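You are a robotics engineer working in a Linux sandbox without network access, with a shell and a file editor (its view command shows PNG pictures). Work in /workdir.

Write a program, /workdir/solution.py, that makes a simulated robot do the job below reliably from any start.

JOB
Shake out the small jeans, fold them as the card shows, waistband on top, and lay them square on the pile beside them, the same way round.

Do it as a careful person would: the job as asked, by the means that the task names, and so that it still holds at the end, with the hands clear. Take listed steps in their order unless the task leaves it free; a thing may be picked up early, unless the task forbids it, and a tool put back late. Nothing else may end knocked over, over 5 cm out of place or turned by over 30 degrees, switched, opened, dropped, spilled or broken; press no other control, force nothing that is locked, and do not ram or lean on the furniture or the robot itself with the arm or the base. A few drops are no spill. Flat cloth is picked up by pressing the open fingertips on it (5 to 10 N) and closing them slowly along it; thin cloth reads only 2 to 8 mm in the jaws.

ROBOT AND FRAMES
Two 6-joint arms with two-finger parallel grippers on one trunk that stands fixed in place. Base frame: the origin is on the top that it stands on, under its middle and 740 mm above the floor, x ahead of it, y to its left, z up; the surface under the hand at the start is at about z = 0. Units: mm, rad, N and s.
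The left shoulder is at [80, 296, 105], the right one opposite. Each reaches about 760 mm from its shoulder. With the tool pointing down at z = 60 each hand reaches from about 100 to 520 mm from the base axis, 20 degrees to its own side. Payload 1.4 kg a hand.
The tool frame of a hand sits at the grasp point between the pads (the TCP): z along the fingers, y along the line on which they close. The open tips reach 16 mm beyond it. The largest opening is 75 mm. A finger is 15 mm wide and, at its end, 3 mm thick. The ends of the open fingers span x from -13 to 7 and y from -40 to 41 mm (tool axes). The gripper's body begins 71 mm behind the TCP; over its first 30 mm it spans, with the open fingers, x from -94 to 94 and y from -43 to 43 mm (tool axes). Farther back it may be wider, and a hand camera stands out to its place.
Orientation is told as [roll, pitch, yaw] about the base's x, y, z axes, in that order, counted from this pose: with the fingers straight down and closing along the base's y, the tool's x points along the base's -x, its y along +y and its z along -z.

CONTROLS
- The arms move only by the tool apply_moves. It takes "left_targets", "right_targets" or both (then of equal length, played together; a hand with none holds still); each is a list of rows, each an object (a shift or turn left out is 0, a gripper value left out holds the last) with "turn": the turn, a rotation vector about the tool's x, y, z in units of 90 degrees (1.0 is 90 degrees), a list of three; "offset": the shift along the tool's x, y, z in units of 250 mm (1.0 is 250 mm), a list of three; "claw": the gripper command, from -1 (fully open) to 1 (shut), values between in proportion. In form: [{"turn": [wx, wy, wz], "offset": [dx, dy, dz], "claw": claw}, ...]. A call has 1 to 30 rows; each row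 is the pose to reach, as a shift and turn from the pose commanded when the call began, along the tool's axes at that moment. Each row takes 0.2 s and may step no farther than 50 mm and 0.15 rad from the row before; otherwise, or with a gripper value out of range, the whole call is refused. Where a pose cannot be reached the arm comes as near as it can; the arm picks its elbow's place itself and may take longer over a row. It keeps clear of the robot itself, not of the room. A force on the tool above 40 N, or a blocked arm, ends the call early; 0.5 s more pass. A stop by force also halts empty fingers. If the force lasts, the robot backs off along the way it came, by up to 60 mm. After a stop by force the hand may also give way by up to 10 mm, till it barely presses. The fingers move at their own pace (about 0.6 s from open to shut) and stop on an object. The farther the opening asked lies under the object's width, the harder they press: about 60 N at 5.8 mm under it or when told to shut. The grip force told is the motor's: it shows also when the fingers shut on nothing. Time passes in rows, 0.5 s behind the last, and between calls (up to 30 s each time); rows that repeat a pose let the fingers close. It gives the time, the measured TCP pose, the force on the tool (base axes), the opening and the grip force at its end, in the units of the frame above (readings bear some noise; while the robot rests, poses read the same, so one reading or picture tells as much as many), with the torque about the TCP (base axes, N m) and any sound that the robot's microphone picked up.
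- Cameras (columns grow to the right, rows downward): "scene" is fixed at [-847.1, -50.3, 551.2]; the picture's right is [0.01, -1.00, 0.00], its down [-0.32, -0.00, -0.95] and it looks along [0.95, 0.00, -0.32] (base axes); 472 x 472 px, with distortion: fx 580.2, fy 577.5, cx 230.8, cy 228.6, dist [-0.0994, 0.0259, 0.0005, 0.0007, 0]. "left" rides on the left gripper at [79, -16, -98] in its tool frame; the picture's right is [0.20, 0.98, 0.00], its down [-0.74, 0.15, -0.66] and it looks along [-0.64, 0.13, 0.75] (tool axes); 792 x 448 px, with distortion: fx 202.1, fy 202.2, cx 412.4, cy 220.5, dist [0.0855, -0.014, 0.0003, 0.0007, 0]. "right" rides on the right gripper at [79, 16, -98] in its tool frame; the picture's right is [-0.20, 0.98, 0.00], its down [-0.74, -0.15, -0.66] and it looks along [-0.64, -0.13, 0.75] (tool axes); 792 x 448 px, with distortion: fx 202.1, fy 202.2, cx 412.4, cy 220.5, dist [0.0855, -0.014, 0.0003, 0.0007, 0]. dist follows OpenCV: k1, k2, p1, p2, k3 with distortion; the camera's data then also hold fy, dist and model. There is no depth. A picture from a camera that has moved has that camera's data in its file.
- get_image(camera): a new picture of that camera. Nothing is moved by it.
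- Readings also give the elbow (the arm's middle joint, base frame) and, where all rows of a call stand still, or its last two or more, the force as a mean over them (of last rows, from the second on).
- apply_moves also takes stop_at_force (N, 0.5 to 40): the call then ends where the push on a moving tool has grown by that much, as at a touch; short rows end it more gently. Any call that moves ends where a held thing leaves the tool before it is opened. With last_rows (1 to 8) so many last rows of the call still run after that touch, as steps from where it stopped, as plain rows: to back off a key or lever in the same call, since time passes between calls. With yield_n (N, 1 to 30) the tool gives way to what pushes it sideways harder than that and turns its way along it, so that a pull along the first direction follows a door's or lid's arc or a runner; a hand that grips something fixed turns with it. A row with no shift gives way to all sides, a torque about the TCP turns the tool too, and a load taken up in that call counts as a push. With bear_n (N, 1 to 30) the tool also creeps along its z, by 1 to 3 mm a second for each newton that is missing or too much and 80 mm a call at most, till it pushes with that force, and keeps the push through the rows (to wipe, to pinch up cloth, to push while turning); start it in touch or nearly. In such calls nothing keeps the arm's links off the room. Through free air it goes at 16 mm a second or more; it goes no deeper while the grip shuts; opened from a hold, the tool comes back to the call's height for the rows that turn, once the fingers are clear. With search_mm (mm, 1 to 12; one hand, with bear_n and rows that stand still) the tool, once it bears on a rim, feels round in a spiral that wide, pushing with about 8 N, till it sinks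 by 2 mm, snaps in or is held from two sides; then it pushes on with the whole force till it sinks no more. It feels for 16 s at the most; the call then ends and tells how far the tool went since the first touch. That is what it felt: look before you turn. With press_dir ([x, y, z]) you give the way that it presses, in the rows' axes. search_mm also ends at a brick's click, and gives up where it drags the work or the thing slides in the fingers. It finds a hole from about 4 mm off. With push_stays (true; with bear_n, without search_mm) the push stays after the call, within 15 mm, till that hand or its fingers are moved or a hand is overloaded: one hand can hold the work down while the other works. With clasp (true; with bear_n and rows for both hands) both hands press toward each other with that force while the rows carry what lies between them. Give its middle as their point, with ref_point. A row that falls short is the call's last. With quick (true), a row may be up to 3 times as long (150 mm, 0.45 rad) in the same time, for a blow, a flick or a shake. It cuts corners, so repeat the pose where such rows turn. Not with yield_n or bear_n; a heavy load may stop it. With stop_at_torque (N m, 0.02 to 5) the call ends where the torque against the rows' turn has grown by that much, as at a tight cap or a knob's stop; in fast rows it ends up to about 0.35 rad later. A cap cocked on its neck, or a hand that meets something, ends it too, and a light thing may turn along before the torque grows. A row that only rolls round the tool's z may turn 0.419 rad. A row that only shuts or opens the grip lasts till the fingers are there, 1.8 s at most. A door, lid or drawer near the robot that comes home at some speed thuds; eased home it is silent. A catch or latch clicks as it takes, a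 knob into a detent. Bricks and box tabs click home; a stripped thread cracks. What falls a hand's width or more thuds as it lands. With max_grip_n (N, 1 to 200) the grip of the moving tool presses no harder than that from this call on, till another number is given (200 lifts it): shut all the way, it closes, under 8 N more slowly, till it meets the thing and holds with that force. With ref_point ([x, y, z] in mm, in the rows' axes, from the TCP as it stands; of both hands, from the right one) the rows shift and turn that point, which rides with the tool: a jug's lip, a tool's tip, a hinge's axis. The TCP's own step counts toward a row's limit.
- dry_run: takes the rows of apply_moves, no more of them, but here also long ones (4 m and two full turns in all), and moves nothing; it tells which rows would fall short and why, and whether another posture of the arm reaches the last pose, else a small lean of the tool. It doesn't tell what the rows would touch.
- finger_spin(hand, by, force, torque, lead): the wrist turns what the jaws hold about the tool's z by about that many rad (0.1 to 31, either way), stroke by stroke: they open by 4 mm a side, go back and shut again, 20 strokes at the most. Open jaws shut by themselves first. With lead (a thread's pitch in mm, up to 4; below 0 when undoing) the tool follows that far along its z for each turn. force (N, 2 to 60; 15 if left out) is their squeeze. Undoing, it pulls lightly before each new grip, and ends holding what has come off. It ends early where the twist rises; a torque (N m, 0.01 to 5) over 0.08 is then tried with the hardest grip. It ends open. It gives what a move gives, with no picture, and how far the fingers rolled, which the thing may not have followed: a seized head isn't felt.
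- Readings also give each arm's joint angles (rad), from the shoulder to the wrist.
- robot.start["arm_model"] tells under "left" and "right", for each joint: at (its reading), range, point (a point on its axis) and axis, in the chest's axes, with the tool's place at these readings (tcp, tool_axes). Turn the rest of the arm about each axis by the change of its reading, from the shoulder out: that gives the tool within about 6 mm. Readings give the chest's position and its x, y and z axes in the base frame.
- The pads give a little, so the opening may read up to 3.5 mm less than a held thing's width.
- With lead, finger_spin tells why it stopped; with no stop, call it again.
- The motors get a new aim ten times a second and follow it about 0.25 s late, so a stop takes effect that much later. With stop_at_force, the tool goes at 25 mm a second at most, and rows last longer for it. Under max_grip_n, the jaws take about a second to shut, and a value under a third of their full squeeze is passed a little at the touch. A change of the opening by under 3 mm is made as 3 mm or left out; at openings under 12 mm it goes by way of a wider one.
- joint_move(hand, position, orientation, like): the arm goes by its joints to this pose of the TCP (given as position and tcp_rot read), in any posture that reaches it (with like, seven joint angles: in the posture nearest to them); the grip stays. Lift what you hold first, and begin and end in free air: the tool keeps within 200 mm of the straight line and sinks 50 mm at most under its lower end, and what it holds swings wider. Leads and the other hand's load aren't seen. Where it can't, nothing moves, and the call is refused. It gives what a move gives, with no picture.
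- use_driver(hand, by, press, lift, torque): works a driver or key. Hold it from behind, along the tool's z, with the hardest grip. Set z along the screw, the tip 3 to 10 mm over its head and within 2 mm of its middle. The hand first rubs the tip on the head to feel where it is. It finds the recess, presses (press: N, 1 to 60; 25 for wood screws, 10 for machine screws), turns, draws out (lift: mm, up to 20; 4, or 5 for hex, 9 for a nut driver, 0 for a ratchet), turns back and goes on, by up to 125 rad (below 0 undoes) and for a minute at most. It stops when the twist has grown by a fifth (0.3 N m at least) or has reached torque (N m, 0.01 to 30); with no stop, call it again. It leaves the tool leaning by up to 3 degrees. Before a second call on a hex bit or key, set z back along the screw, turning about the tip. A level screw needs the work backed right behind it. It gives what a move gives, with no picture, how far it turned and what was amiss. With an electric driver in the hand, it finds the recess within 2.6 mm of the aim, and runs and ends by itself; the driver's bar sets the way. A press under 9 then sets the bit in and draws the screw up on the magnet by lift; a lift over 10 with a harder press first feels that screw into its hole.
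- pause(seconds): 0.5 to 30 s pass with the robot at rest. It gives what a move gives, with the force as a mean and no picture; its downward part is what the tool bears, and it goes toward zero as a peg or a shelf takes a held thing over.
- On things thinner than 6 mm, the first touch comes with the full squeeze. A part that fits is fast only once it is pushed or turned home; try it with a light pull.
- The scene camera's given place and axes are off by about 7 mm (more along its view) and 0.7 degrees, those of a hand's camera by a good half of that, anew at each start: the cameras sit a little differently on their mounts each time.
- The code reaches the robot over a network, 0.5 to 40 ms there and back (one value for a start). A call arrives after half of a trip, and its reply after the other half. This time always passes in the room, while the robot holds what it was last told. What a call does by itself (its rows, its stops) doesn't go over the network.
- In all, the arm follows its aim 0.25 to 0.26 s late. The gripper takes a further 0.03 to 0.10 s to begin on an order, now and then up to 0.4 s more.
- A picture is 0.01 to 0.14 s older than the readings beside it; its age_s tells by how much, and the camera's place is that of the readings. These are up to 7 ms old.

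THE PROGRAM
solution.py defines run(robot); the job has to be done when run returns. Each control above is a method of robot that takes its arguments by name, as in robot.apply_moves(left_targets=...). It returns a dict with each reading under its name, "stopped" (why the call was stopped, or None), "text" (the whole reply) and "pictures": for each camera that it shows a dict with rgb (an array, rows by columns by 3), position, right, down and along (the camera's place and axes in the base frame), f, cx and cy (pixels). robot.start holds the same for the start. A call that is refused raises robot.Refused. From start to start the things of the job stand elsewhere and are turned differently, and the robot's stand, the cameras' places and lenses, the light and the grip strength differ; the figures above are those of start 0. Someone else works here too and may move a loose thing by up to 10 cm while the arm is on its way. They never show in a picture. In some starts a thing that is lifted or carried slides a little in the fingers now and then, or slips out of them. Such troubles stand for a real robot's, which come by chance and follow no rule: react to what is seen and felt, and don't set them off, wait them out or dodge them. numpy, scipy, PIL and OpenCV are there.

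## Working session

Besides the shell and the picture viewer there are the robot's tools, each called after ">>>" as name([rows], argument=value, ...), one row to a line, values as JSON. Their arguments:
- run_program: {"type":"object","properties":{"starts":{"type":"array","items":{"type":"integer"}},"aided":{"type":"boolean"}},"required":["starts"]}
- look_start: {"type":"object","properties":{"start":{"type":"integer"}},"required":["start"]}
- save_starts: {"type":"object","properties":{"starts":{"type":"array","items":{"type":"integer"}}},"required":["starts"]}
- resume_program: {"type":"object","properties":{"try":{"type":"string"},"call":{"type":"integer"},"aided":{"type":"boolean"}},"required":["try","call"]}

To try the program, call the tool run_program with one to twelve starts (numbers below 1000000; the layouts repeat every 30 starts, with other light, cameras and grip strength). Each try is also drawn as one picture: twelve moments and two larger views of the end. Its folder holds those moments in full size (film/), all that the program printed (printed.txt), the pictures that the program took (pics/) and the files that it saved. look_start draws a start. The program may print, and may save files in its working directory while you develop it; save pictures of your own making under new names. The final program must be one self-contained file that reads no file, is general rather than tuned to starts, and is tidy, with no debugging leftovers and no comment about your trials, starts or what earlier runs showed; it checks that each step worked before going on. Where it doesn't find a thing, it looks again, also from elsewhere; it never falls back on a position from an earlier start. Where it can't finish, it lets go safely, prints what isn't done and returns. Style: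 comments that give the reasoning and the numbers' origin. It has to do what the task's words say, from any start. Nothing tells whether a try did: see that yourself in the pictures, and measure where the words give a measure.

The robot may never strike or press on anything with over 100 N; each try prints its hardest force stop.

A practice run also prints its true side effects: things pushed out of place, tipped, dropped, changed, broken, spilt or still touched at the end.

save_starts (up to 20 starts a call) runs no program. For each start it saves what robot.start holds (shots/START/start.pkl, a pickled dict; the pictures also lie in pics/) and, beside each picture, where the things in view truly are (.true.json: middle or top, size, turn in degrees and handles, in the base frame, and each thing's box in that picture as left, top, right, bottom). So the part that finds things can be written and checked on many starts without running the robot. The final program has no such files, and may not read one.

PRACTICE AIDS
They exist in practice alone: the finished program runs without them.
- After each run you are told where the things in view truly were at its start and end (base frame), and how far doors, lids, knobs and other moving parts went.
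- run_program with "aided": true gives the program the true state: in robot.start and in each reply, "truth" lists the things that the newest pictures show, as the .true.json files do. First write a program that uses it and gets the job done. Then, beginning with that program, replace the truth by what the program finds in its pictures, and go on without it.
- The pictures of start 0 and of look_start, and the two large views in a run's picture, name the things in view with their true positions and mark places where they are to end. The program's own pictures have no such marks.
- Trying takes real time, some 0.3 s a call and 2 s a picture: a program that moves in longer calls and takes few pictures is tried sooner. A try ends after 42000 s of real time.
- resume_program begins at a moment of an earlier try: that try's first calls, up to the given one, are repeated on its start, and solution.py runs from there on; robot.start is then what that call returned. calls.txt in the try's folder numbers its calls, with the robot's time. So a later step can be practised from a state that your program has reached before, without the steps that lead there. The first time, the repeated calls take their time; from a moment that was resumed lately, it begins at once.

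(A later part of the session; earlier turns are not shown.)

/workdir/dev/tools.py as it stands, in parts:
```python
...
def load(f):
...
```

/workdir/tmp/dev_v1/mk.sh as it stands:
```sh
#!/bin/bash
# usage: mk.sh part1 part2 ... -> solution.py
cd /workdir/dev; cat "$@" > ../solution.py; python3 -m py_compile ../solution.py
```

```bash
cd /workdir; cat fin/b_plan.py fin/c_move.py fin/f_grip.py
```

```text
# ------------------------------------------------------------------ keeping clear
# The robot's own mast and bases, the wall and the card's shape, as the pictures show them.
MAST_FOOT, MAST_AXIS = 52.0, np.array([-0.34, 0.0, 0.94])       # radius of its foot; it leans back
BASE_BOX = np.array([45.0, 110.0, 85.0])                        # half extents of the space round an arm's base
LINK_MARGIN = np.r_[np.zeros(16), np.full(10, 35.0)]            # the robot keeps links this much farther apart
WALL = 480.0
CARD_HALF, CARD_DEPTH, CARD_TOP, CARD_LEAN = 210.0, 195.0, 265.0, np.radians(32)
FOLDED_LENGTH, FOLDED_WIDTH = 230.0, 160.0                      # as printed on the card

Card = namedtuple("Card", "foot half")                          # foot: x along its lower edge, from the middle
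Pile = namedtuple("Pile", "middle length width top")            # middle: x towards the waistbands


class Room:
    """What the arms must keep off."""

    def __init__(self):
        # Until the card is found, all the back of the table counts as taken.
        self.card, self.pile = Card(TABLE.moved(380, 160), 340.0), None

    def card_gap(self, p):
        (x, y), z = self.card.foot.of(p), p[..., 2]
        face = np.max([z * np.sin(CARD_LEAN) - y * np.cos(CARD_LEAN), y - CARD_DEPTH, z - CARD_TOP], 0)
        return np.hypot(np.maximum(face, 0), np.maximum(abs(x) - self.card.half, 0))

    def pile_gap(self, p):
        x, y = self.pile.middle.of(p)
        outside = np.stack([abs(x) - self.pile.length / 2, abs(y) - self.pile.width / 2, p[..., 2] - self.pile.top], -1)
        return length(np.maximum(outside, 0))

    def clearance(self, arm, q, opening, floor=None):
        """Least gap round an arm. Without a floor to stay above, the fingers may meet the table and the pile."""
        balls, radii = arm.balls_at(q, opening)

        def apart(part, centres, sizes):
            far = length(balls[..., part, None, :] - centres[..., None, :, :])
            return (far - sizes).min(-1) - radii[part]

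        first = 4 if floor is None else 0
        free, outer, hand = slice(first, 16), slice(first, 20), slice(0, 13)
        on_mast = 40 * UP + np.maximum(balls @ MAST_AXIS - 40, 0)[..., None] * MAST_AXIS
        outward = turn_about(2, q[..., 0])[..., 0]
        others, sizes = arm.other.balls
        gaps = [balls[..., free, 2] - radii[free] - (floor or 0.0),
                self.card_gap(balls) - radii - 12,                                  # its place is known to about 10 mm
                WALL - TABLE.of(balls)[1] - radii,
                # The robot judges by its readings, which may be 15 mm off the true place.
                length(balls - on_mast) - np.where(balls[..., 2] < 90 + radii, MAST_FOOT, 28) - radii - 18,
                length(np.maximum(abs(balls[..., hand, :] - arm.base) - BASE_BOX, 0)) - radii[hand],
                apart(hand, balls[..., 20:, :], radii[20:]),                        # hand and upper arm
                apart(slice(11, 12), balls[..., 16:19, :], radii[16:19]),           # camera and forearm
                apart(outer, others, sizes + LINK_MARGIN) - LINK_MARGIN[outer] - 8,
                # With the wrist near the axis of the arm's base, a small step of the tool would swing the whole arm.
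                ((balls[..., 13, :] - arm.base) * outward).sum(-1, keepdims=True) - 75]
        if self.pile is not None:
            gaps.append(self.pile_gap(balls[..., free, :]) - radii[free] - 15)
        return np.concatenate(gaps, -1).min(-1)


# ------------------------------------------------------------------ planning
WRIST_GRID = np.stack(np.meshgrid(np.arange(-2.6, 0.9, 0.22), np.linspace(-1.25, 1.25, 11),
                                  np.linspace(-1.95, 1.95, 17), indexing="ij"), -1)

# A point of a path. The wrist often can't give the turn that is wanted, so weights say how much each of the
# tool's three axes matters there, and slack how far the fingertips may stray.
Knot = namedtuple("Knot", "tip turn weights slack")


def steer(arm, knots, start=None):
    """Joint angles that take the fingertips through knots that lie close together.

    Dynamic programming over a grid of wrist angles finds the best way roughly; least squares then make it
    smooth and exact. Without a start, the arm may begin in any posture.
    """
    n = len(knots)
    tips, turns, slack = (np.array([getattr(k, part) for k in knots], float) for part in ("tip", "turn", "slack"))
    weights = np.array([np.broadcast_to(k.weights, 3) for k in knots], float)

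    def misfit(q, i, most=np.inf):
        p, R = arm.pose_at(q)
        gap = arm.room.clearance(arm, q, 12.0)
        askew = (R - turns[i]) * np.sqrt(np.minimum(weights[i], most))[..., None, :]
        crowded = np.stack([np.maximum(25 - gap, 0) / 30, np.maximum(7 - gap, 0) / 1.5], -1)    # 25 is good, 7 a must
        return np.concatenate([(p + TIP * R[..., 2] - tips[i]) / slack[i][..., None],
                               askew.reshape(q.shape[:-1] + (9,)), crowded], -1)

    total, back = 0.0 if start is None else 4 * ((WRIST_GRID - wrist_angles(start)) ** 2).sum(-1), []
    for i in range(n):
        back.append([])
        for axis in range(3 if i else 0):
            moves = np.stack([ndimage.shift(total, np.eye(3)[axis] * d, order=0, cval=1e9) + 0.2 * d * d
                              for d in range(-2, 3)])
            back[i].append(moves.argmin(0) - 2)
            total = moves.min(0)
        q = arm.reach(tips[i], WRIST_GRID)
        beyond = np.maximum(np.maximum(Q_LOW - q, q - Q_HIGH), 0).sum(-1)
        near, cost = beyond < 0.4, 400 + 400 * beyond
        cost[near] = np.minimum((misfit(q[near], i, 12.0)[:, 3:] ** 2).sum(-1), 300) + 100 * beyond[near]
        total = total + cost
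    cell, wrist = list(np.unravel_index(total.argmin(), total.shape)), []
    for steps in back[::-1]:
        wrist.insert(0, WRIST_GRID[tuple(cell)])
        for axis in reversed(range(len(steps))):
            cell[axis] -= steps[axis][tuple(cell)]
    rough = np.clip(arm.reach(tips, np.array(wrist)), Q_LOW + 1e-3, Q_HIGH - 1e-3)

    every = np.arange(n)
    links = 1.5 * np.kron(np.eye(n) - np.eye(n, k=-1), np.eye(6))[6 * (start is None):]
    anchor = np.zeros(len(links))
    if start is not None:
        anchor[:6] = 1.5 * start

    def jacobian(x):
        r = misfit(x.reshape(n, 6) + 1e-4 * np.eye(7, 6)[:, None], every)
        return np.vstack([block_diag(*np.moveaxis((r[:6] - r[6]) / 1e-4, 0, -1)), links])

    fit = least_squares(lambda x: np.r_[misfit(x.reshape(n, 6), every).ravel(), links @ x - anchor], rough.ravel(),
                        jacobian, bounds=(np.tile(Q_LOW, n), np.tile(Q_HIGH, n)), max_nfev=25, ftol=3e-3)
    return fit.x.reshape(n, 6)


def filled(knots):
    """For each knot, the points that lead up to it from the one before, 45 mm or 0.4 rad apart."""
    legs = [knots[:1]]
    for a, b in zip(knots, knots[1:]):
        turn = rotvec(a.turn.T @ b.turn)
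        n = max(1, round(max(length(b.tip - a.tip) / 45, length(turn) / 0.4)))
        legs.append([Knot(a.tip + (b.tip - a.tip) * k, a.turn @ rotmat(turn * k),
                          np.power(a.weights, 1 - k) * np.power(b.weights, k), a.slack + (b.slack - a.slack) * k)
                     for k in np.arange(1, n + 1) / n])
    return legs


def plan(arm, knots, start=None):
    """A way through knots: for each of them a leg, the postures that lead up to it."""
    legs = filled(knots)
    q = steer(arm, sum(legs, []), start)
    if arm.room.clearance(arm, q, 12.0).min() < -3:
        raise Trouble("there is no room for the arm")
    return np.split(q, np.cumsum([len(leg) for leg in legs])[:-1])


def free_way(arm, start, goal, floor):
    """Postures through which an arm gets from one posture to another in free air."""
    def gap(q):
        return arm.room.clearance(arm, q, FULL_OPEN, floor)

    def free(a, b):
        # 14 mm all round; where an end of the way has less, the arm must draw away from there.
        k = np.linspace(0, 1, 20)[:, None]
        q = a[..., None, :] * (1 - k) + b[..., None, :] * k
        need = np.min([gap(end) - 0.5 + 25 * abs(q - end).max(-1) for end in (start, goal)], 0)
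        return (gap(q) > np.minimum(need, 14.0)).all(-1)

    if free(start, goal):
        return [goal]
    rng = np.random.default_rng(0)
    for spread in (0.25, 0.4, 0.6, 0.6, 0.9, 0.9):
        via = np.clip(start + (goal - start) * rng.random((200, 1)) + rng.normal(0, spread, (200, 6)), Q_LOW, Q_HIGH)
        via = via[free(start, via)]
        via = via[free(via, goal)]
        if len(via):
            far = abs(via - start).max(1) + abs(via - goal).max(1) + 0.2 * abs(via - (start + goal) / 2).sum(1)
            return [via[far.argmin()], goal]
    raise Trouble("the %s arm has no free way" % arm.side)


# ------------------------------------------------------------------ moving
ROW_MM, ROW_RAD = 49.0, 0.147       # just under the longest row allowed
PEEK = 14.0                         # an opening at which the fingers hide little of the hand's picture
STIFFNESS = np.array([80e3, 80e3, 80e3, 10e3, 10e3, 10e3])      # of the soft joints, N mm per rad of lag


class Arm(Linkage):
    """One arm of the robot. It is commanded by joint angles, so that every row is within reach."""

    def __init__(self, robot, room, side):
        super().__init__(side)
        self.robot, self.room, self.other = robot, room, None
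        self.read(robot.start)
        self.aim, self.opening = self.joints, FULL_OPEN
        self.sent = self.reading            # the pose that the next rows count from
        self.cast = None                    # how blue the camera shows the bare table
        self.first_picture = dict(robot.start["pictures"][side], side=side, joints=self.joints)

    def read(self, reply):
        angle, s = reply[self.side + "_joint angles"], self.sign
        self.joints = np.array([s * angle[0], angle[1], angle[3] - np.pi / 2, angle[4] - np.pi / 2,
                                s * (angle[5] - np.pi / 2), s * angle[6]])
        self.reading = np.array(reply[self.side + "_position"], float), rpy(*reply[self.side + "_tcp_rot"])
        self.width = float(reply[self.side + "_gripper_width"])
        self.balls = self.balls_at(self.joints, self.width)

    @property
    def tip(self):
        return self.tip_at(self.joints)

    @property
    def here(self):
        """The knot at which a way from the present aim begins."""
        return Knot(self.tip_at(self.aim), self.pose_at(self.aim)[1], 2, 5)

    def plan(self, knots):
        return plan(self, [self.here] + knots, start=self.aim)[1:]

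    def row_sizes(self, q, mm=ROW_MM, rad=ROW_RAD):
        """How many rows each step of a joint path is worth."""
        p, R = self.reading_at(q)
        turns = rotvec(np.swapaxes(R[:-1], 1, 2) @ R[1:])
        return np.maximum(length(np.diff(p, axis=0)) / mm, length(turns) / rad)

    def paced(self, postures, mm=45.0):
        """Even rows from the present aim through these postures."""
        q = np.vstack([self.aim, *postures])
        fine = np.vstack([q[:1]] + [np.linspace(a, b, 21)[1:] for a, b in zip(q, q[1:])])
        gone = np.r_[0, self.row_sizes(fine, mm, 0.94 * ROW_RAD).cumsum()]
        marks = np.linspace(0, gone[-1], max(int(np.ceil(gone[-1])), 1) + 1)[1:]
        return list(np.stack([np.interp(marks, gone, joint) for joint in fine.T], -1))

    def play(self, goals, quick=False):
        """Go through postures, or pairs of a posture and an opening, a row each; steps too long are split."""
        rows = [np.r_[self.aim, self.opening]]
        for goal in goals:
            goal = np.r_[goal] if isinstance(goal, tuple) else np.r_[goal, rows[-1][6]]
            before = np.r_[rows[-1][:6], goal[6]]
            size = 8 * self.row_sizes(np.linspace(before[:6], goal[:6], 9)).max() / (3 if quick else 1)
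            rows += list(np.linspace(before, goal, max(int(np.ceil(size)), 1) + 1)[1:])
        rows = np.array(rows[1:])
        while len(rows):        # a call takes 30 rows, and its turns are ambiguous from half a turn on
            turned = length(rotvec(self.sent[1].T @ self.reading_at(rows[:30, :6])[1]))
            n = np.argmax(np.r_[turned > 2.7, True])
            done = self.send(rows[:n], quick)
            rows = rows[done:]
            if done < n:
                return self.play([(row[:6], row[6]) for row in rows], quick)

    def send(self, rows, quick):
        """One call. Returns how many of its rows were done."""
        p0, R0 = self.sent
        targets = [{"offset": (R0.T @ (p - p0) / 250).tolist(), "turn": (rotvec(R0.T @ R) / (np.pi / 2)).tolist(),
                    "claw": float(np.clip(1 - 2 * opening / FULL_OPEN, -1, 1))}
                   for p, R, opening in zip(*self.reading_at(rows[:, :6]), rows[:, 6])]
        reply = self.robot.apply_moves(**{self.side + "_targets": targets}, **({"quick": True} if quick else {}))
        self.read(reply)
        # A row that the robot cuts short ends the call; the rest can follow if the hand is still near its way.
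        early = re.search(r"row (\d+)", reply["stopped"] or reply["text"].partition("out of reach")[2])
        done = int(early[1]) if early else len(rows)
        self.aim, self.opening = rows[done - 1, :6], rows[done - 1, 6]
        self.sent = self.reading_at(self.aim)
        fault = reply["stopped"] or (early and length(self.tip - self.tip_at(self.aim)) > 70 and "out of reach")
        if not fault:
            return done
        self.aim, self.sent = self.joints, self.reading
        if "held thing left" in fault:      # also said of cloth that merely gives way; the jaws' width will tell
            return done - 1
        raise Trouble("the %s arm was stopped (%s)" % (self.side, fault))

    def follow(self, legs, mm=45.0, trim=(0.0, 0.0)):
        """Go along the legs of a way at so many mm a row. The trim (see settle) changes evenly on the way."""
        q = np.vstack(legs)
        self.play(self.paced([q + np.linspace(trim[0] + np.zeros(6), trim[1], len(q) + 1)[1:]], mm))

    def way_to(self, goal, opening, floor=85.0):
        """Rows of a free way to a posture, with the fingers over floor (the heap is 75 mm high)."""
        return [(q, opening) for q in self.paced(free_way(self, self.aim, np.asarray(goal, float), floor))]

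    def go(self, goal):
        if not np.allclose(self.aim, goal):
            self.play(self.way_to(goal, PEEK))

    def squeeze(self, opening):
        """Work the jaws alone; such a row lasts till the fingers are there."""
        self.play([(self.aim, opening)])

    def settle(self, tries=2):
        """The soft joints rest off their aim: aim beyond till they read what was asked. Returns that trim."""
        wanted = self.aim
        for _ in range(tries):
            if length(self.tip - self.tip_at(wanted)) > 2.0:
                self.play([self.aim + 0.85 * (wanted - self.joints)] * 2)
        return self.aim - wanted

    def pressing(self, q, force):
        """The aim at which a hand that rests in this posture pushes down with this force."""
        levers = (self.tip_at(q + 1e-4 * np.eye(6)) - self.tip_at(q))[:, 2] / 1e-4
        return np.clip(q - force * levers / STIFFNESS, Q_LOW - 0.04, Q_HIGH + 0.04)

    def picture(self):
        """A new picture, with the camera's pose corrected by what is known of the arm's bias."""
        pic = dict(self.robot.get_image(camera=self.side)["pictures"][self.side], side=self.side, joints=self.joints)
        return dict(corrected(self, pic, 0.0, 0.0, self.mount), cast=self.cast)


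# ------------------------------------------------------------------ gripping
# A way to pinch cloth off the table. One fingertip presses on it at the spot, at this height, and stays there. The
# other begins an opening away along the spot's x, lower by drop (tilting the tool by up to so many degrees), and
# sweeps the cloth in. The hand stands still once the jaws are a bunch apart. hand turns the tool about the grip.
Grip = namedtuple("Grip", "spot height opening drop tilt bunch force hand")


def jaws(grip, width, above=0.0, weights=100.0, slack=0.5, tilt=None):
    """The knot for a grip's jaws at this width."""
    if tilt is None:
        tilt = min(np.degrees(np.arcsin(min(grip.drop / width, 1.0))), grip.tilt)
    turn = grip.spot.closing(0, -tilt)
    return Knot(grip.spot.at(0, 0, grip.height + above) + turn[:, 1] * width / 2, turn @ grip.hand, weights, slack)


def closing(grip):
    """Openings and knots that shut a grip slowly; the fingers trail their order by 3 mm."""
    return [(w, jaws(grip, max(w + 3, grip.bunch))) for w in np.r_[np.arange(grip.opening - 8, 0, -8.0), 0.0, 0.0]]


def touch_down(arm, q, force):
    """From just above a posture, come down to it and press. Returns the trim found on the way."""
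    trim = arm.settle()
    arm.play([arm.shifted(q, 10 * UP) + trim, q + trim, arm.pressing(q + trim, force - 1)])
    return trim


def stroke(arm, postures, openings, force):
    """Work the jaws while the fingertips press. A slight wiggle keeps each row from waiting for the fingers."""
    arm.play([(arm.pressing(arm.shifted(q, 0.7 * (-1) ** k * arm.pose_at(q)[1][:, 0]), force), opening)
              for k, (q, opening) in enumerate(zip(postures, openings))])


def lifting(grip):
    return [jaws(grip, grip.bunch, 5, 30, 1), jaws(grip, grip.bunch, 45, 5, 2)]


def pinch(arm, grip, chart, then):
    """Make a grip and return the way on, up and through the knots then; None if the cloth left its place in the chart."""
    down = [jaws(grip, grip.opening, *how) for how in ((85, (4, 1, 1), 4), (40, 20, 1), (0, 60, 1))]
    way = plan(arm, down + lifting(grip) + then)
    openings, knots = zip(*closing(grip))
    q = steer(arm, [jaws(grip, grip.opening), *knots], way[2][-1])
    arm.play(arm.way_to(way[0][-1], PEEK, 70.0))
    if changed(chart, Chart(arm.picture(), chart.height), grip.spot.origin) > 0.08:
        return None
    arm.play([(way[1][-1], grip.opening)] + [arm.shifted(q[0], 22 * UP)] * 2)
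    trim = touch_down(arm, q[0], grip.force)
    stroke(arm, q[1:] + trim, openings, grip.force)
    return way[3:]


def let_go(arm, way, opening, mm=30.0):
    """Ease off, open the jaws and leave along a way."""
    arm.play([(arm.shifted(arm.aim, 5 * UP), opening)] * 2 + arm.paced(way, mm))


def backing_off(knot):
    """Knots that draw the fingers out along themselves, so that they drag nothing, and then up."""
    tip, turn = knot.tip, knot.turn
    return [Knot(tip - back * turn[:, 2] + up * UP, turn, weights, slack)
            for back, up, weights, slack in ((20, 6, 3, 2), (75, 15, 3, 2), (75, 75, 0.3, 6))]


def check_hold(arm):
    if arm.width < 1.2:     # shut on nothing, the jaws read 0; one layer of denim reads 2
        raise Trouble("the jeans slipped out of the hand")


def shake(arm):
    """Two quick dips of a hand's breadth drop the creases out of what hangs from the hand."""
    high, low = arm.aim, arm.shifted(arm.aim, -70 * UP)
    arm.play([low, low, high, high] * 2 + [high] * 2, quick=True)
    check_hold(arm)
```

```bash
cd /workdir; cat dev/tail.py dev/x10.py dev/mk.sh; ls dev runs
```

```text
# ================================================================== development only
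import os, sys, time, pickle, traceback
T0=time.time(); LOG=open('log.txt','w'); REC=[]; ARMS={}; STATE={'t':0,'cpu':time.process_time()}
START=int(os.getcwd().split('start')[-1].split('_')[0]); N=START//30%12
def log(*a): print(*a,file=LOG,flush=True)
STEPS='survey peel take_corner spread join_corners halve hoist grip_flat draw_out fold_waist_back lay_on_pile smooth_down inspect after_run give_up run'.split()
def where():
    f=sys._getframe(1); names=[]
    while f:
        names.append(f.f_code.co_name); f=f.f_back
    k=min(names.index(s) for s in STEPS if s in names)
    sub=[n for n in names[:k] if n in('shake','stroke','let_go','touch_down','pinch','look_at_jeans','look_at_pile','sighted','look_for')]
    return names[k]+('.'+sub[-1 if 'look' in sub[0] else 0] if sub else '')
def I(*v): return np.round(np.hstack(v)).astype(int).tolist()
def uvz(p,F=TABLE): p=np.r_[p,0][:3]; return I(*F.of(p),p[2])
def show(v):
    if isinstance(v,Frame): return 'F%s@%.0f'%(uvz(v.origin)[:2],np.degrees(v.angle-TABLE.angle))
    if isinstance(v,np.ndarray): return str(uvz(v)) if v.shape==(3,) else 'pts%d'%(len(v)*4)
    if isinstance(v,tuple): return '('+' '.join(map(show,v))+')'
    return '%.3g'%v if isinstance(v,(float,int,np.number)) else str(v) if v is None else type(v).__name__
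def dump():
    pickle.dump((REC,{s:(a.bias,a.shift,a.mount) for s,a in ARMS.items()}),open('rec.pkl','wb'))
class Spy:
    def __init__(s,robot): s.r=robot; s.start=robot.start; s.Refused=robot.Refused
    def apply_moves(s,**k):
        cpu=time.process_time()-STATE['cpu']; r=s.r.apply_moves(**k); STATE.update(last=r,cpu=time.process_time(),used=cpu); return r
    def get_image(s,camera,extra=''):
        r=s.r.get_image(camera=camera); T=r.get('truth') or []; t=([t for t in T if t['name']=='small jeans'] or [None])[0]; R=ARMS['right']; tag=where()+extra
        REC.append(dict(r['pictures'][camera],rgb=None,side=camera,joints=ARMS[camera].joints if camera in ARMS else None,tag=tag,truth=t,pile=[k for k in T if k['name'].startswith('folded')],tip=R.tip,width=R.width,turn=R.pose_at(R.joints)[1]))
        log('PIC',len(REC)-1,tag,camera,'tip',uvz(R.tip),'w',R.width,*([[uvz(k) for k in t['own_corners']+[t['neck']]],'top',t['top_z']] if t else [])); dump()
        return r
def snap(extra,*cams):
    for c in cams or ('left',): ARMS['right'].robot.get_image(c,'+'+extra)
def wrap(owner,name,after):
    f=owner[name] if isinstance(owner,dict) else getattr(owner,name)
    def g(*a,**k):
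        r=f(*a,**k); v=after(r,*a,**k); return r if v is None else v[0]
    owner.__setitem__(name,g) if isinstance(owner,dict) else setattr(owner,name,g)
G=globals()
wrap(Arm,'__init__',lambda r,a,*_:ARMS.__setitem__(a.side,a))
_send=Arm.send
def send(a,rows,quick):
    try: return _send(a,rows,quick)
    finally:
        L=STATE['last']; log('  move',where(),a.side[0],len(rows),'t',L['t'],'cpu %.1f'%STATE['used'],'wall',round(time.time()-T0),'tip',uvz(a.tip),'err',I(np.array(uvz(a.tip))-uvz(a.tip_at(rows[-1,:6]))),'F',I(L[a.side+'_force']),'w',a.width,L['stopped'] or '',*[l for l in L['text'].split('\n') if 'reach' in l or 'sound' in l or 'heard' in l])
Arm.send=send
def planned(way,arm,knots,start=None):
    q=np.array([l[-1] for l in way]); R=arm.pose_at(q)[1]
    log('  plan',where(),'gap',I(arm.room.clearance(arm,np.vstack(way),12.).min()),'tip',I(length(arm.tip_at(q)-[k.tip for k in knots])),'turn',['/'.join(map(str,I(np.degrees(np.arccos(np.clip((r*k.turn).sum(0),-1,1)))))) for r,k in zip(R,knots)])
wrap(G,'plan',planned)
for n in 'find_card find_pile pile_top heap_axes find_corner opening_angle changed free_corner find_legs lane_in outermost find_band'.split()+G.get('MORE',[]):
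    if n in G: wrap(G,n,lambda r,*a,n=n,**k:log('SEE',n,show(r)))
wrap(G,'calibrate',lambda r,a,*_:log('CAL',a.side,r is not None,np.degrees(a.bias).round(1),a.shift.round(1)))
wrap(G,'stroke',lambda r,a,q,w,f:(log('HELD',where(),a.width),snap('shut','right'))[2:] or None)
wrap(G,'shake',lambda r,a:snap('hang','left','scene'))
wrap(Arm,'follow',lambda r,a,*_,**k:snap('f') if a.side=='right' else None)
wrap(G,'let_go',lambda r,*a:snap('free'))
_run=run
def run(robot):
    try:
        _run(Spy(robot))
        if 'after_run' in G: after_run()
    except Exception:
        log(traceback.format_exc()); print('crash',traceback.format_exc().split('\n')[-2])
    dump()


wrap(Arm,'squeeze',lambda r,a,w:(log('SQ',a.side,w,a.width),snap('sq','left','right'))[3:] or None)
wrap(G,'shake',lambda r,a:snap('hang','right'))
H=0 if START in (27,200,261,83,134,305) else 2; log('PAR H',H)
if H==2:
    HOIST[-1]=(16,150,665,140,28); TO_MEETING[:]=[(30,150,600,140,20),(150,140,530,140,10),(250,130,400,140,-5),(200,120,320,155,-15)]
def look_end():
    over_pile(ARMS['right']); log('END',REC[-1]['truth'])
def after_run():
    look_end()
_inspect=inspect
def inspect(a):
    try: _inspect(a)
    except Trouble as t: print(t)
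#!/bin/bash
# usage: mk.sh [dev parts] -> solution.py from fin/*.py and the dev parts
cd /workdir; cat fin/*.py > solution.py; for f in "$@"; do cat dev/$f.py >> solution.py; done; python3 -m py_compile solution.py
dev:
air.py
an.py
arm.py
base.py
base_v1.py
cal.py
crops.py
dbg.py
dry.sh
e1.py
e10.py
e11.py
e12.py
e13.py
e14.py
e15.py
e16.py
e17.py
e18.py
e19.py
e2.py
e20.py
e3.py
e4.py
e5.py
e6.py
e7.py
e8.py
e9.py
ev.sh
fake.py
fakesee.py
front.py
g_steps_v1.txt
grid.py
h0.py
kin.py
last.py
late.py
lay30.py
mid.py
mk.sh
mont.py
p1.py
p2.py
p3.py
p4.py
p5.py
p6.py
p7.py
plan.py
pv.py
q1.py
q2.py
q3.py
q4.py
q5.py
q6.py
q7.py
q8.py
r1.py
r2.py
r3.py
reg.py
reg2.py
see.py
sm.py
sub.py
tagpics.py
tail.py
tools.py
upright.py
v.py
view.py
vis.py
w1.py
w2.py
w3.py
w4.py
w5.py
w6.py
w7.py
x0.py
x1.py
x10.py
x11.py
x2.py
x3.py
x4.py
x5.py
x6.py
x7.py
x8.py
x9.py
y1.py
y10.py
y11.py
y2.py
y3.py
y4.py
y5.py
y6.py
y7.py
y8.py
y9.py
z1.py
z2.py
z3.py
z4.py
z5.py
z6.py
z7.py
z8.py
z9.py
zoom.py

runs:
003_start0
004_start0
005_start17
006_start12
006_start16
006_start18
006_start8
007_start107
007_start137
007_start167
007_start17
007_start197
007_start227
007_start257
007_start287
007_start317
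007_start347
007_start47
007_start77
008_start0
008_start125
008_start156
008_start187
008_start218
008_start249
008_start287
008_start31
008_start317
008_start347
008_start62
008_start94
009_start102
009_start12
009_start132
009_start162
009_start192
009_start222
009_start252
009_start282
009_start312
009_start342
009_start42
009_start72
010_start0
010_start124
010_start155
010_start186
010_start217
010_start248
010_start279
010_start31
010_start310
010_start341
010_start62
010_start93
011_start112
011_start128
011_start162
011_start198
011_start232
011_start248
011_start282
011_start318
011_start352
011_start42
011_start78
011_start8
012_start112
012_start144
012_start175
012_start190
012_start210
012_start248
012_start282
012_start318
012_start352
012_start42
012_start78
012_start8
013_start112
014_start112
015_start112
016_start112
017_start112
018_start112
018_start144
018_start175
018_start190
018_start210
018_start248
018_start282
018_start318
018_start352
018_start42
018_start78
018_start8
019_start112
019_start144
019_start175
019_start190
019_start210
019_start248
019_start282
019_start318
019_start352
019_start42
019_start78
019_start8
020_start112
020_start144
020_start175
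020_start190
020_start210
020_start248
020_start282
020_start318
020_start352
020_start42
020_start78
020_start8
021_start112
021_start144
021_start175
021_start190
021_start210
021_start248
021_start282
021_start318
021_start352
021_start42
021_start78
021_start8
022_start112
022_start144
022_start175
022_start190
022_start210
022_start248
022_start282
022_start318
022_start352
022_start42
022_start78
022_start8
023_start112
023_start144
023_start175
023_start190
023_start210
023_start248
023_start282
023_start318
023_start352
023_start42
023_start78
023_start8
024_start112
024_start144
024_start175
024_start190
024_start210
024_start248
024_start282
024_start318
024_start352
024_start42
024_start78
024_start8
025_start105
025_start147
025_start174
025_start200
025_start229
025_start268
025_start271
025_start3
025_start305
025_start341
025_start51
025_start83
026_start38
026_start68
026_start8
026_start98
027_start129
027_start163
027_start194
027_start2
027_start226
027_start257
027_start296
027_start329
027_start34
027_start349
027_start66
027_start97
028_start129
028_start163
028_start194
028_start2
028_start226
028_start257
028_start296
028_start329
028_start34
028_start349
028_start66
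028_start97
029_start127
029_start157
029_start194
029_start2
029_start224
029_start254
029_start301
029_start32
029_start341
029_start62
029_start66
029_start97
030_start105
030_start134
030_start153
030_start200
030_start210
030_start261
030_start27
030_start282
030_start305
030_start32
030_start352
030_start83
031_start105
031_start134
031_start153
031_start200
031_start210
031_start261
031_start27
031_start282
031_start305
031_start32
031_start352
031_start83
032_start105
032_start147
032_start200
032_start3
032_start51
032_start83
033_start105
033_start134
033_start153
033_start200
033_start210
033_start261
033_start27
033_start282
033_start305
033_start32
033_start352
033_start83
034_start105
034_start134
034_start153
034_start200
034_start210
034_start261
034_start27
034_start282
034_start305
034_start32
034_start352
034_start83
035_start105
035_start134
035_start153
035_start200
035_start210
035_start261
035_start27
035_start282
035_start305
035_start32
035_start352
035_start83
036_start105
036_start134
036_start153
036_start200
036_start210
036_start261
036_start27
036_start282
036_start305
036_start32
036_start352
036_start83
037_start105
037_start134
037_start153
037_start200
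037_start210
037_start261
037_start27
037_start282
037_start305
037_start32
037_start352
037_start83
038_start105
038_start134
038_start153
038_start200
038_start210
038_start261
038_start27
038_start282
038_start305
038_start32
038_start352
038_start83
```

```bash
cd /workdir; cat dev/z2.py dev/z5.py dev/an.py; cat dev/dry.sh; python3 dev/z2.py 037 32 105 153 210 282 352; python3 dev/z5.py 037
```

```text
# z2.py RUN [starts]: fold state + end state sheets
exec(open('/workdir/dev/an.py').read())
run=sys.argv[1]; ims=[]; S=float(os.environ.get('S',.62))
for st in sys.argv[2:] or starts(run):
    T=Try(run,st); r=T.find('lay_on_pile.look_at_jeans',0); e=T.find('(after_run|inspect.*)',-1,'right')
    if r is None: continue
    a=view(T.pic(r),T.frame('find_legs'),(-25,445),(-65,215),20,S)
    b=view(T.pic(e or r),T.pile.moved(0,0,180),(-165,165),(-140,140),102,S); cv2.rectangle(b,I(47*S,55*S),I(283*S,225*S),(0,255,255),1)
    ims.append((np.hstack([a,b]),st))
sheet(ims,3)
# z5.py RUN starts: pinch and landing numbers
exec(open('/workdir/dev/an.py').read())
run=sys.argv[1]
for st in sys.argv[2:] or starts(run):
    T=Try(run,st); band=T.frame('find_band'); legs=T.frame('find_legs'); P=T.pile; seen=T.frame('find_pile')
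    r=T.find('lay_on_pile.look_at_jeans',-1)
    if r is None or band is None: continue
    lean=lambda r:np.degrees(np.arcsin(abs(r['turn'][2,0])))
    s=T.find('lay_on_pile.*+shut',-1); h=T.find('lay_on_pile+f',0); d=T.find('lay_on_pile+f',1); e=T.find('(after_run|inspect.*)',0,'right')
    if None in (s,h,d): continue
    o='%4s band in legs %s @%.0f'%(st,I(*legs.of(band.origin)),np.degrees(band.angle-legs.angle))
    if r['truth']: o+=' true y %s'%I(np.sort(band.of(np.array(r['truth']['corners']))[1]))
    o+=' tip %s lean %.0f %.0f %.0f'%(I(*band.of(s['tip'])),lean(s),lean(h),lean(d))+' land %s seen %s@%.0f'%(I(*P.of(d['tip'])),I(*P.of(seen.origin)),np.degrees(seen.angle-P.angle))
    if e and e['truth']: m,a,b=box(np.array(e['truth']['corners'])); o+=' end %s@%.0f %dx%d'%(I(*P.of(m.origin)),(np.degrees(m.angle-P.angle)+90)%180-90,a,b)
    print(o)
import sys,os,glob,pickle,re
for f in sorted(glob.glob('/workdir/fin/*.py')): exec(open(f).read())
np.set_printoptions(precision=1,suppress=True,linewidth=200)
def I(*v): return np.round(np.hstack(v)).astype(int).tolist()
def uvz(p,F=TABLE): p=np.r_[p,0][:3]; return I(*F.of(p),p[2])
def starts(run): return sorted(int(d.split('start')[-1]) for d in glob.glob(f'/workdir/runs/{run}_start*'))
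class Try:
    def __init__(s,run,st):
        s.d=f'/workdir/runs/{run}_start{st}'; s.st=st; s.rec,cal=pickle.load(open(s.d+'/rec.pkl','rb')); s.arms={}
        for k,v in cal.items(): a=s.arms[k]=Linkage(k); a.bias,a.shift,a.mount=v
        fs={c:sorted(glob.glob(f'{s.d}/pics/*_{c}.png'))[1:] for c in('left','right','scene')}
        for r in s.rec: r['file']=fs[r['side']].pop(0) if fs[r['side']] else None
        s.log=open(s.d+'/log.txt').read().split('\n'); s.room=Room()
        c=s.frame('find_card'); s.room.card=Card(c,230.) if c else s.room.card
        L=int(st)%30; s.pile=Frame([459,-445.] if L==0 else [529,-516.] if L in(8,12,20) else [494,-481.],np.pi/4); s.room.pile=Pile(s.pile,236,184,69)
    def frame(s,name,n=-1):
        m=[re.search(r'F\[(-?\d+), (-?\d+)\]@(-?[\d.]+)',l) for l in s.log if l.startswith('SEE '+name)]; m=[k for k in m if k]
        return TABLE.moved(*map(float,m[n].groups())) if m else None
    def find(s,tag,n=-1,cam=None):
        R=[r for r in s.rec if re.fullmatch(tag.replace('+','\\+'),r['tag']) and cam in(None,r['side'])]
        return R[n] if -len(R)<=n<len(R) else None
    def pic(s,r):
        p=dict(r,rgb=cv2.imread(r['file'])[:,:,::-1].copy())
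        return p if r['side']=='scene' else corrected(s.arms[r['side']],p,0.,0.,s.arms[r['side']].mount)
def project(p,P): return pixels(p,(P-p['position'])@axes_of(p).T).astype(np.float32)
COL=[(0,255,0),(255,255,0),(0,0,255),(255,0,255),(0,255,255)]
def marks(r): t=r['truth']; return [np.array(k) for k in t['own_corners']+[t['neck']]] if t else []
def view(p,F,xs,ys,z,S=1.,g=1.3,mark=True):
    a,b=np.meshgrid(np.arange(*xs,1/S),np.arange(ys[1],ys[0],-1/S)); im=cv2.convertScaleAbs(cv2.remap(p['rgb'][:,:,::-1],project(p,F.at(a,b,z)),None,cv2.INTER_CUBIC),alpha=g)
    for k,c in zip(marks(p) if mark else [],COL): x,y=F.of(k); cv2.circle(im,(int((x-xs[0])*S),int((ys[1]-y)*S)),2,c,-1)
    return im
def zoom(p,at,wh=(300,300),S=1.,g=1.3):
    d=at-p['position']; d/=length(d); x=np.cross(d,UP); x/=length(x); y=np.cross(d,x)
    a,b=np.meshgrid(np.arange(-wh[0]/2,wh[0]/2,1/S),np.arange(-wh[1]/2,wh[1]/2,1/S)); return cv2.convertScaleAbs(cv2.remap(p['rgb'][:,:,::-1],project(p,at+a[...,None]*x+b[...,None]*y),None,cv2.INTER_CUBIC),alpha=g)
def sheet(ims,k,name='a'):
    for im,t in ims: cv2.putText(im,str(t),(3,13),0,.45,(0,0,255),1)
    ims=[i for i,_ in ims]; ims+=[ims[0]*0]*(-len(ims)%k); cv2.imwrite(f'/workdir/tmp/{name}.png',np.vstack([np.hstack(ims[i:i+k]) for i in range(0,len(ims),k)]))
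#!/bin/bash
# dry.sh s1 s2 : kinematic dry runs
cd /workdir; for s in "$@"; do python3 dev/fake.py $s & done; wait
for s in "$@"; do echo "== $s"; grep -v "  move\|^PIC\|^HELD\|^SEE\|^CAL" tmp/fake_start$s/log.txt | cut -c1-${C:-300}; grep "  move" tmp/fake_start$s/log.txt | tail -1; grep -o "cpu [0-9.]*" tmp/fake_start$s/log.txt | awk '{s+=$2} END {print "cpu",s}'; done
  27 band in legs [185, 84] @361 true y [-94, -74, 32, 79] tip [18, 4] lean 33 43 26 land [100, 0] seen [-3, -2]@0 end [8, -6]@-4 237x170
  32 band in legs [196, 69] @362 true y [-85, -69, 57, 90] tip [19, 1] lean 39 45 28 land [104, -7] seen [-1, -1]@-4 end [8, 5]@-3 224x177
  83 band in legs [190, 76] @358 true y [-87, -65, 40, 87] tip [17, -1] lean 19 40 28 land [106, -3] seen [0, -2]@-2 end [17, -20]@10 235x169
 105 band in legs [178, 76] @359 true y [-75, -70, 36, 68] tip [13, -1] lean 36 45 27 land [113, -2] seen [0, -3]@0 end [5, -4]@3 252x142
 134 band in legs [173, 80] @361 true y [-79, -72, 34, 75] tip [14, 1] lean 38 44 26 land [105, 0] seen [-3, -2]@0 end [-6, 5]@3 243x150
 153 band in legs [184, 81] @352 true y [-92, -85, 7, 75] tip [16, -3] lean 19 40 26 land [93, 0] seen [-3, -1]@0 end [-5, 3]@12 210x159
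 200 band in legs [199, 72] @368 true y [-100, -32, 71, 97] tip [13, 2] lean 39 49 26 land [91, -3] seen [-4, -4]@0 end [-8, -3]@3 216x196
 210 band in legs [178, 71] @361 true y [-84, -34, 54, 92] tip [16, -4] lean 23 40 25 land [85, 10] seen [-2, 4]@1 end [-9, 10]@2 226x175
 261 band in legs [180, 73] @357 true y [-89, -74, 55, 75] tip [17, 1] lean 19 41 30 land [101, 1] seen [-3, -1]@0 end [7, -17]@3 244x164
 282 band in legs [183, 68] @354 true y [-82, -72, 48, 95] tip [15, -1] lean 19 46 27 land [95, -2] seen [-5, -2]@0 end [-5, -6]@5 225x180
 305 band in legs [190, 69] @365 true y [-84, -52, 51, 84] tip [14, -2] lean 38 44 24 land [89, -3] seen [-6, 0]@-2 end [-9, 0]@-4 217x163
 352 band in legs [180, 75] @358 true y [-75, -63, 38, 73] tip [14, 4] lean 31 42 29 land [105, -2] seen [1, -4]@0 end [1, -3]@4 233x148
```

View /workdir/tmp/a.png

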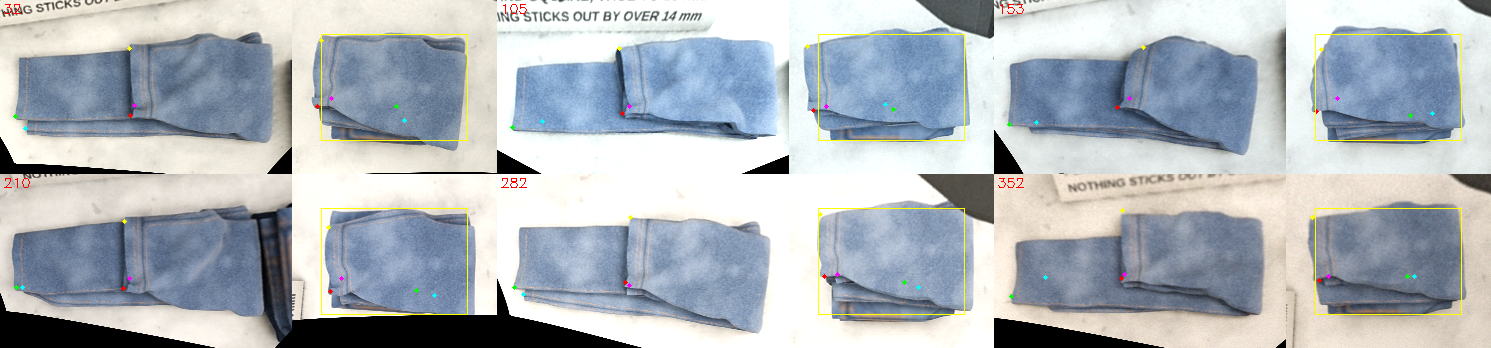

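```bash
cd /workdir; grep -h "^END" runs/037_start352/log.txt runs/037_start282/log.txt; python3 - <<'E'
import pickle
R,c=pickle.load(open('/workdir/runs/037_start352/rec.pkl','rb'))
print(R[-1]['pile'])
E
ls runs/037_start352 runs/037_start352/film; cat fin/e_find.py
```

```text
END {'name': 'small jeans', 'centre': [505.0, -478.0, 94.0], 'corners': [[526.0, -354.0, 92.0], [364.0, -521.0, 101.0], [476.0, -619.0, 97.0], [630.0, -444.0, 90.0]], 'top_z': 127.0, 'own_corners': [[455.0, -485.0, 79.0], [447.0, -493.0, 79.0], [550.0, -379.0, 123.0], [545.0, -395.0, 106.0]], 'lies_open': 0.22, 'neck': [630.0, -444.0, 90.0]}
END {'name': 'small jeans', 'centre': [539.0, -526.0, 95.0], 'corners': [[554.0, -406.0, 85.0], [388.0, -552.0, 96.0], [526.0, -668.0, 94.0], [663.0, -488.0, 96.0]], 'top_z': 127.0, 'own_corners': [[489.0, -507.0, 79.0], [467.0, -517.0, 79.0], [588.0, -422.0, 118.0], [575.0, -439.0, 106.0]], 'lies_open': 0.23, 'neck': [663.0, -488.0, 96.0]}
[{'name': 'folded small jeans', 'centre': [494.0, -481.0, 64.0], 'size': [186.0, 241.0, 26.0], 'yaw': -45.0, 'tilt': 0, 'foot_top_z': [52.0, 77.0]}, {'name': 'folded small jeans', 'centre': [484.0, -484.0, 39.0], 'size': [186.0, 241.0, 26.0], 'yaw': -44.0, 'tilt': 0, 'foot_top_z': [24.0, 53.0]}, {'name': 'folded small jeans', 'centre': [495.0, -481.0, 13.0], 'size': [186.0, 241.0, 26.0], 'yaw': -46.0, 'tilt': 0, 'foot_top_z': [-1.0, 27.0]}]
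runs/037_start352:
calls.txt
film
film.png
log.txt
pics
printed.txt
rec.pkl
solution.py

runs/037_start352/film:
00_0s.png
01_18s.png
02_39s.png
03_59s.png
04_72s.png
05_86s.png
06_98s.png
07_118s.png
08_133s.png
09_150s.png
10_172s.png
11_194s.png
# ------------------------------------------------------------------ finding things
def agreement(pics, points, contrast):
    """How well pictures from different places agree on the marks at a grid of points; only a true surface scores."""
    marks = []
    for pic in pics:
        rgb, seen = sampled(pic, points)
        light = np.log(rgb[..., 0] + 10)
        spots = cv2.GaussianBlur(light, (0, 0), 0.8) - cv2.GaussianBlur(light, (0, 0), 2.0)
        marks.append(np.tanh(spots / contrast) * ndimage.binary_erosion(seen, iterations=4, border_value=1))
    return np.sum(marks, 0) ** 2 - np.square(marks).sum(0)


def find_card(pics):
    """The card: the leaning plane on which the pictures agree about its print."""
    def columns(foot, cell):
        x, s = np.meshgrid(np.arange(-400, 400, cell), np.arange(0, CARD_TOP / np.cos(CARD_LEAN), cell))
        return x[0], agreement(pics, foot.at(x, s * np.sin(CARD_LEAN), s * np.cos(CARD_LEAN)), 0.15).sum(0)

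    foot = TABLE.moved(380, 240)        # the middle of the back of the table
    for cell, step, n in ((8.0, 16.0, 6), (4.0, 5.0, 2)):
        feet = [foot.moved(0, i * step, j * step / 4.4) for i in range(-n, n + 1) for j in range(-n, n + 1)]
        foot = max(feet, key=lambda f: columns(f, cell)[1].sum())
    x, score = columns(foot, cell)
    first, last = (x[np.argmax(np.cumsum(score) > share * score.sum())] for share in (0.06, 0.94))
    if 280 < last - first < 460:        # the print fills most of its width, but is not quite centred
        return Card(foot.moved((first + last) / 2 + 15, 0), CARD_HALF + 20)


def patches(room, denim):
    """The points of each piece of denim that lies in front of the card, whose print is blue too."""
    denim = denim & (room.card.foot.of(Chart.POINTS)[1] < 20) & (length(Chart.POINTS) > MAST_FOOT)
    labels, n = ndimage.label(ndimage.binary_fill_holes(ndimage.binary_opening(denim, iterations=2)))
    pieces = [Chart.POINTS[labels == k + 1] for k in range(n)]
    return [piece for piece in pieces if area(piece) > 12000]       # a third of a folded pair


def area(points):
    return len(points) * Chart.CELL ** 2


def nearest(pieces, place):
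    """The piece that lies nearest to a place; no points if there is none."""
    return min(pieces, key=lambda piece: length(piece - place).min(), default=np.zeros((0, 3)))


def off_pile(room, chart):
    """Where a chart doesn't show the pile, which, seen at a slant, hides more of the table than it stands on."""
    sights = (Chart.POINTS + chart.height * UP - chart.eye) / (chart.eye[2] - chart.height)
    return np.all([room.pile_gap(chart.eye + sights * (chart.eye[2] - z)) > 12
                   for z in np.linspace(0, room.pile.top, 4)], 0)


def loose_cloth(room, chart):
    return patches(room, chart.denim & off_pile(room, chart))


def box(points):
    """The smallest rectangle round some points: axes at its middle with x along it, its length and its width."""
    middle, size, angle = cv2.minAreaRect(points[:, :2].astype(np.float32))
    return Frame(middle, np.radians(angle + 90 * (size[1] > size[0]))), max(size), min(size)


def outline(points, along):
    """Like box, for a packet that lies roughly along some axes; its middle line, not one edge, sets the direction."""
    x, y = along.of(points)
    marks = np.linspace(x.min() + 30, x.max() - 30, 12)
    middles = [np.percentile(y[abs(x - mark) < 4], [1, 99]).mean() for mark in marks]
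    along = along.moved(0, 0, np.degrees(np.arctan(np.polyfit(marks, middles, 1)[0])))
    xs, ys = (np.percentile(v, [0.2, 99.8]) for v in along.of(points))
    return along.moved(xs.mean(), ys.mean()), np.ptp(xs), np.ptp(ys)


def squareness(points):
    return area(points) / np.prod(box(points)[1:])


def cloth_in(room, pics):
    """The pieces of denim on which most of the pictures agree, the squarest first."""
    charts = [Chart(pic, 15.0) for pic in pics]
    agreed = 2 * np.sum([chart.denim for chart in charts], 0) > np.sum([chart.seen for chart in charts], 0)
    return sorted(patches(room, agreed & (TABLE.of(Chart.POINTS)[0] > 25)), key=squareness, reverse=True)


def find_pile(room, pic, near, top):
    """The pile that stands near a place, if its top lies at this height."""
    # What is denim both at the height of its top and of its foot is its plan, without the sides that the picture shows.
    chart = Chart(pic, top - 8)
    points = nearest(patches(room, chart.denim & Chart(pic, 8.0).denim), near)
    if room.pile and area(points) > 1.2 * room.pile.length * room.pile.width:       # the jeans lie close behind its edge
        points = points[room.pile_gap(points) < 5]
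    if not len(points):
        return None
    middle, long, wide = box(points)
    if abs(long - FOLDED_LENGTH) > 45 or abs(wide - FOLDED_WIDTH) > 50:
        return None
    # The least blue spots are the yellow stitches and the label, and they crowd at the waistband.
    x, y = middle.of(Chart.POINTS)
    inner = (abs(x) < long / 2 - 14) & (abs(y) < wide / 2 - 45)
    stitches = x[inner & (chart.blue < np.percentile(chart.blue[inner], 4))]
    return Pile(middle.moved(0, 0, 180 * (np.median(stitches) < 0)), long, wide, top)


def pile_top(pics, near):
    """The height at which the pictures agree on the stitches of the top pair."""
    x, y = np.meshgrid(np.arange(-150, 150, 2.5), np.arange(-150, 150, 2.5))
    return max(np.arange(30, 130, 3.0), key=lambda z: agreement(pics, Frame(near, 0).at(x, y, z), 0.05).sum())


def heap_axes(points):
    """Axes at the middle of the heap, with x pointing away from the leg that trails out of it."""
    middle = points.mean(0)
    far = length(points - middle)
    leg = points[(far > far.max() - 110) & (length(points - points[far.argmax()]) < 180)]
    return Frame(middle, bearing(middle - leg.mean(0)))


def outermost(points, direction, depth):
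    far = points @ direction
    return points[far > far.max() - depth].mean(0)


def find_corner(points, guess, span, depth, doubt):
    """A corner of cloth within doubt of a guess, as axes: x along its straight edge, y into the cloth.

    The edge is fitted over a span of x; the corner is where a strip of this depth along the edge ends.
    """
    marks = np.arange(*span, 5.0)
    for _ in range(2):
        x, y = guess.of(points)
        rim = np.array([y[(abs(y) < doubt) & (abs(x - m) < 2.5)].min(initial=doubt) for m in marks]) - Chart.CELL / 2
        a, b = least_squares(lambda k: k[0] + k[1] * marks - rim, [np.median(rim), 0], loss="cauchy", f_scale=2.0).x
        straight = np.mean((abs(a + b * marks - rim) < 4) & (abs(rim) < doubt - 4))
        guess = guess.moved(0, a, np.degrees(np.arctan(b)))
        x, y = guess.of(points)
        strip = x[(y > 4) & (y < depth) & (abs(x) < doubt)]
        if len(strip) < 10:
            return None
        end = np.percentile(strip, 2)
        guess = guess.moved(end, 0)
    if straight > 0.6 and abs(end) < doubt / 2:
        return guess


def opening_angle(points, corner):
    """The angle of a corner in degrees, from how much of a ring round it is cloth."""
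    far = length(points - corner)
    return 360 * area(points[(far > 20) & (far < 55)]) / (np.pi * (55 ** 2 - 20 ** 2))


def find_band(chart, points, towards_fold):
    """Axes where the edge of the band, laid back on the legs, crosses their middle line; x points at the fold."""
    middle, long, _ = box(points)
    middle = middle.moved(0, 0, 180 * (middle.x @ towards_fold < 0))
    near = length(Chart.POINTS - middle.origin) < 110
    cells, blue = Chart.POINTS[near], chart.blue[near]

    def blueness(line):
        x, y = line.of(cells)
        return blue[(abs(x) < 7) & (abs(y - 10) < 28)].mean()

    # Its two rows of yellow stitches, 20 mm inside the edge, make the least blue stripe across the cloth.
    lines = [middle.moved(x, 0, turn) for x in range(-50, 70, 2) for turn in range(-15, 16, 5)]
    scores = [blueness(line) for line in lines]
    if long < 2 * FOLDED_LENGTH and min(scores) < np.median(scores) - 0.05:
        edge = Frame(lines[np.argmin(scores)].origin, middle.angle).moved(-20, 0)
        middle, long, _ = outline(points[edge.of(points)[0] > 0], edge)
        return middle.moved(middle.of(edge.origin)[0], 0)


def changed(before, after, place):
    """The share of the table round a place that one chart shows bare and the other well inside the cloth."""
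    both = before.seen & after.seen & (length(Chart.POINTS - place) < 150)
    wide, now = (ndimage.binary_dilation(chart.denim | ~chart.seen, iterations=6) for chart in (before, after))
    return (both & ((after.denim & ~wide) | (before.denim & ~now))).sum() / (both.sum() + 1)
```

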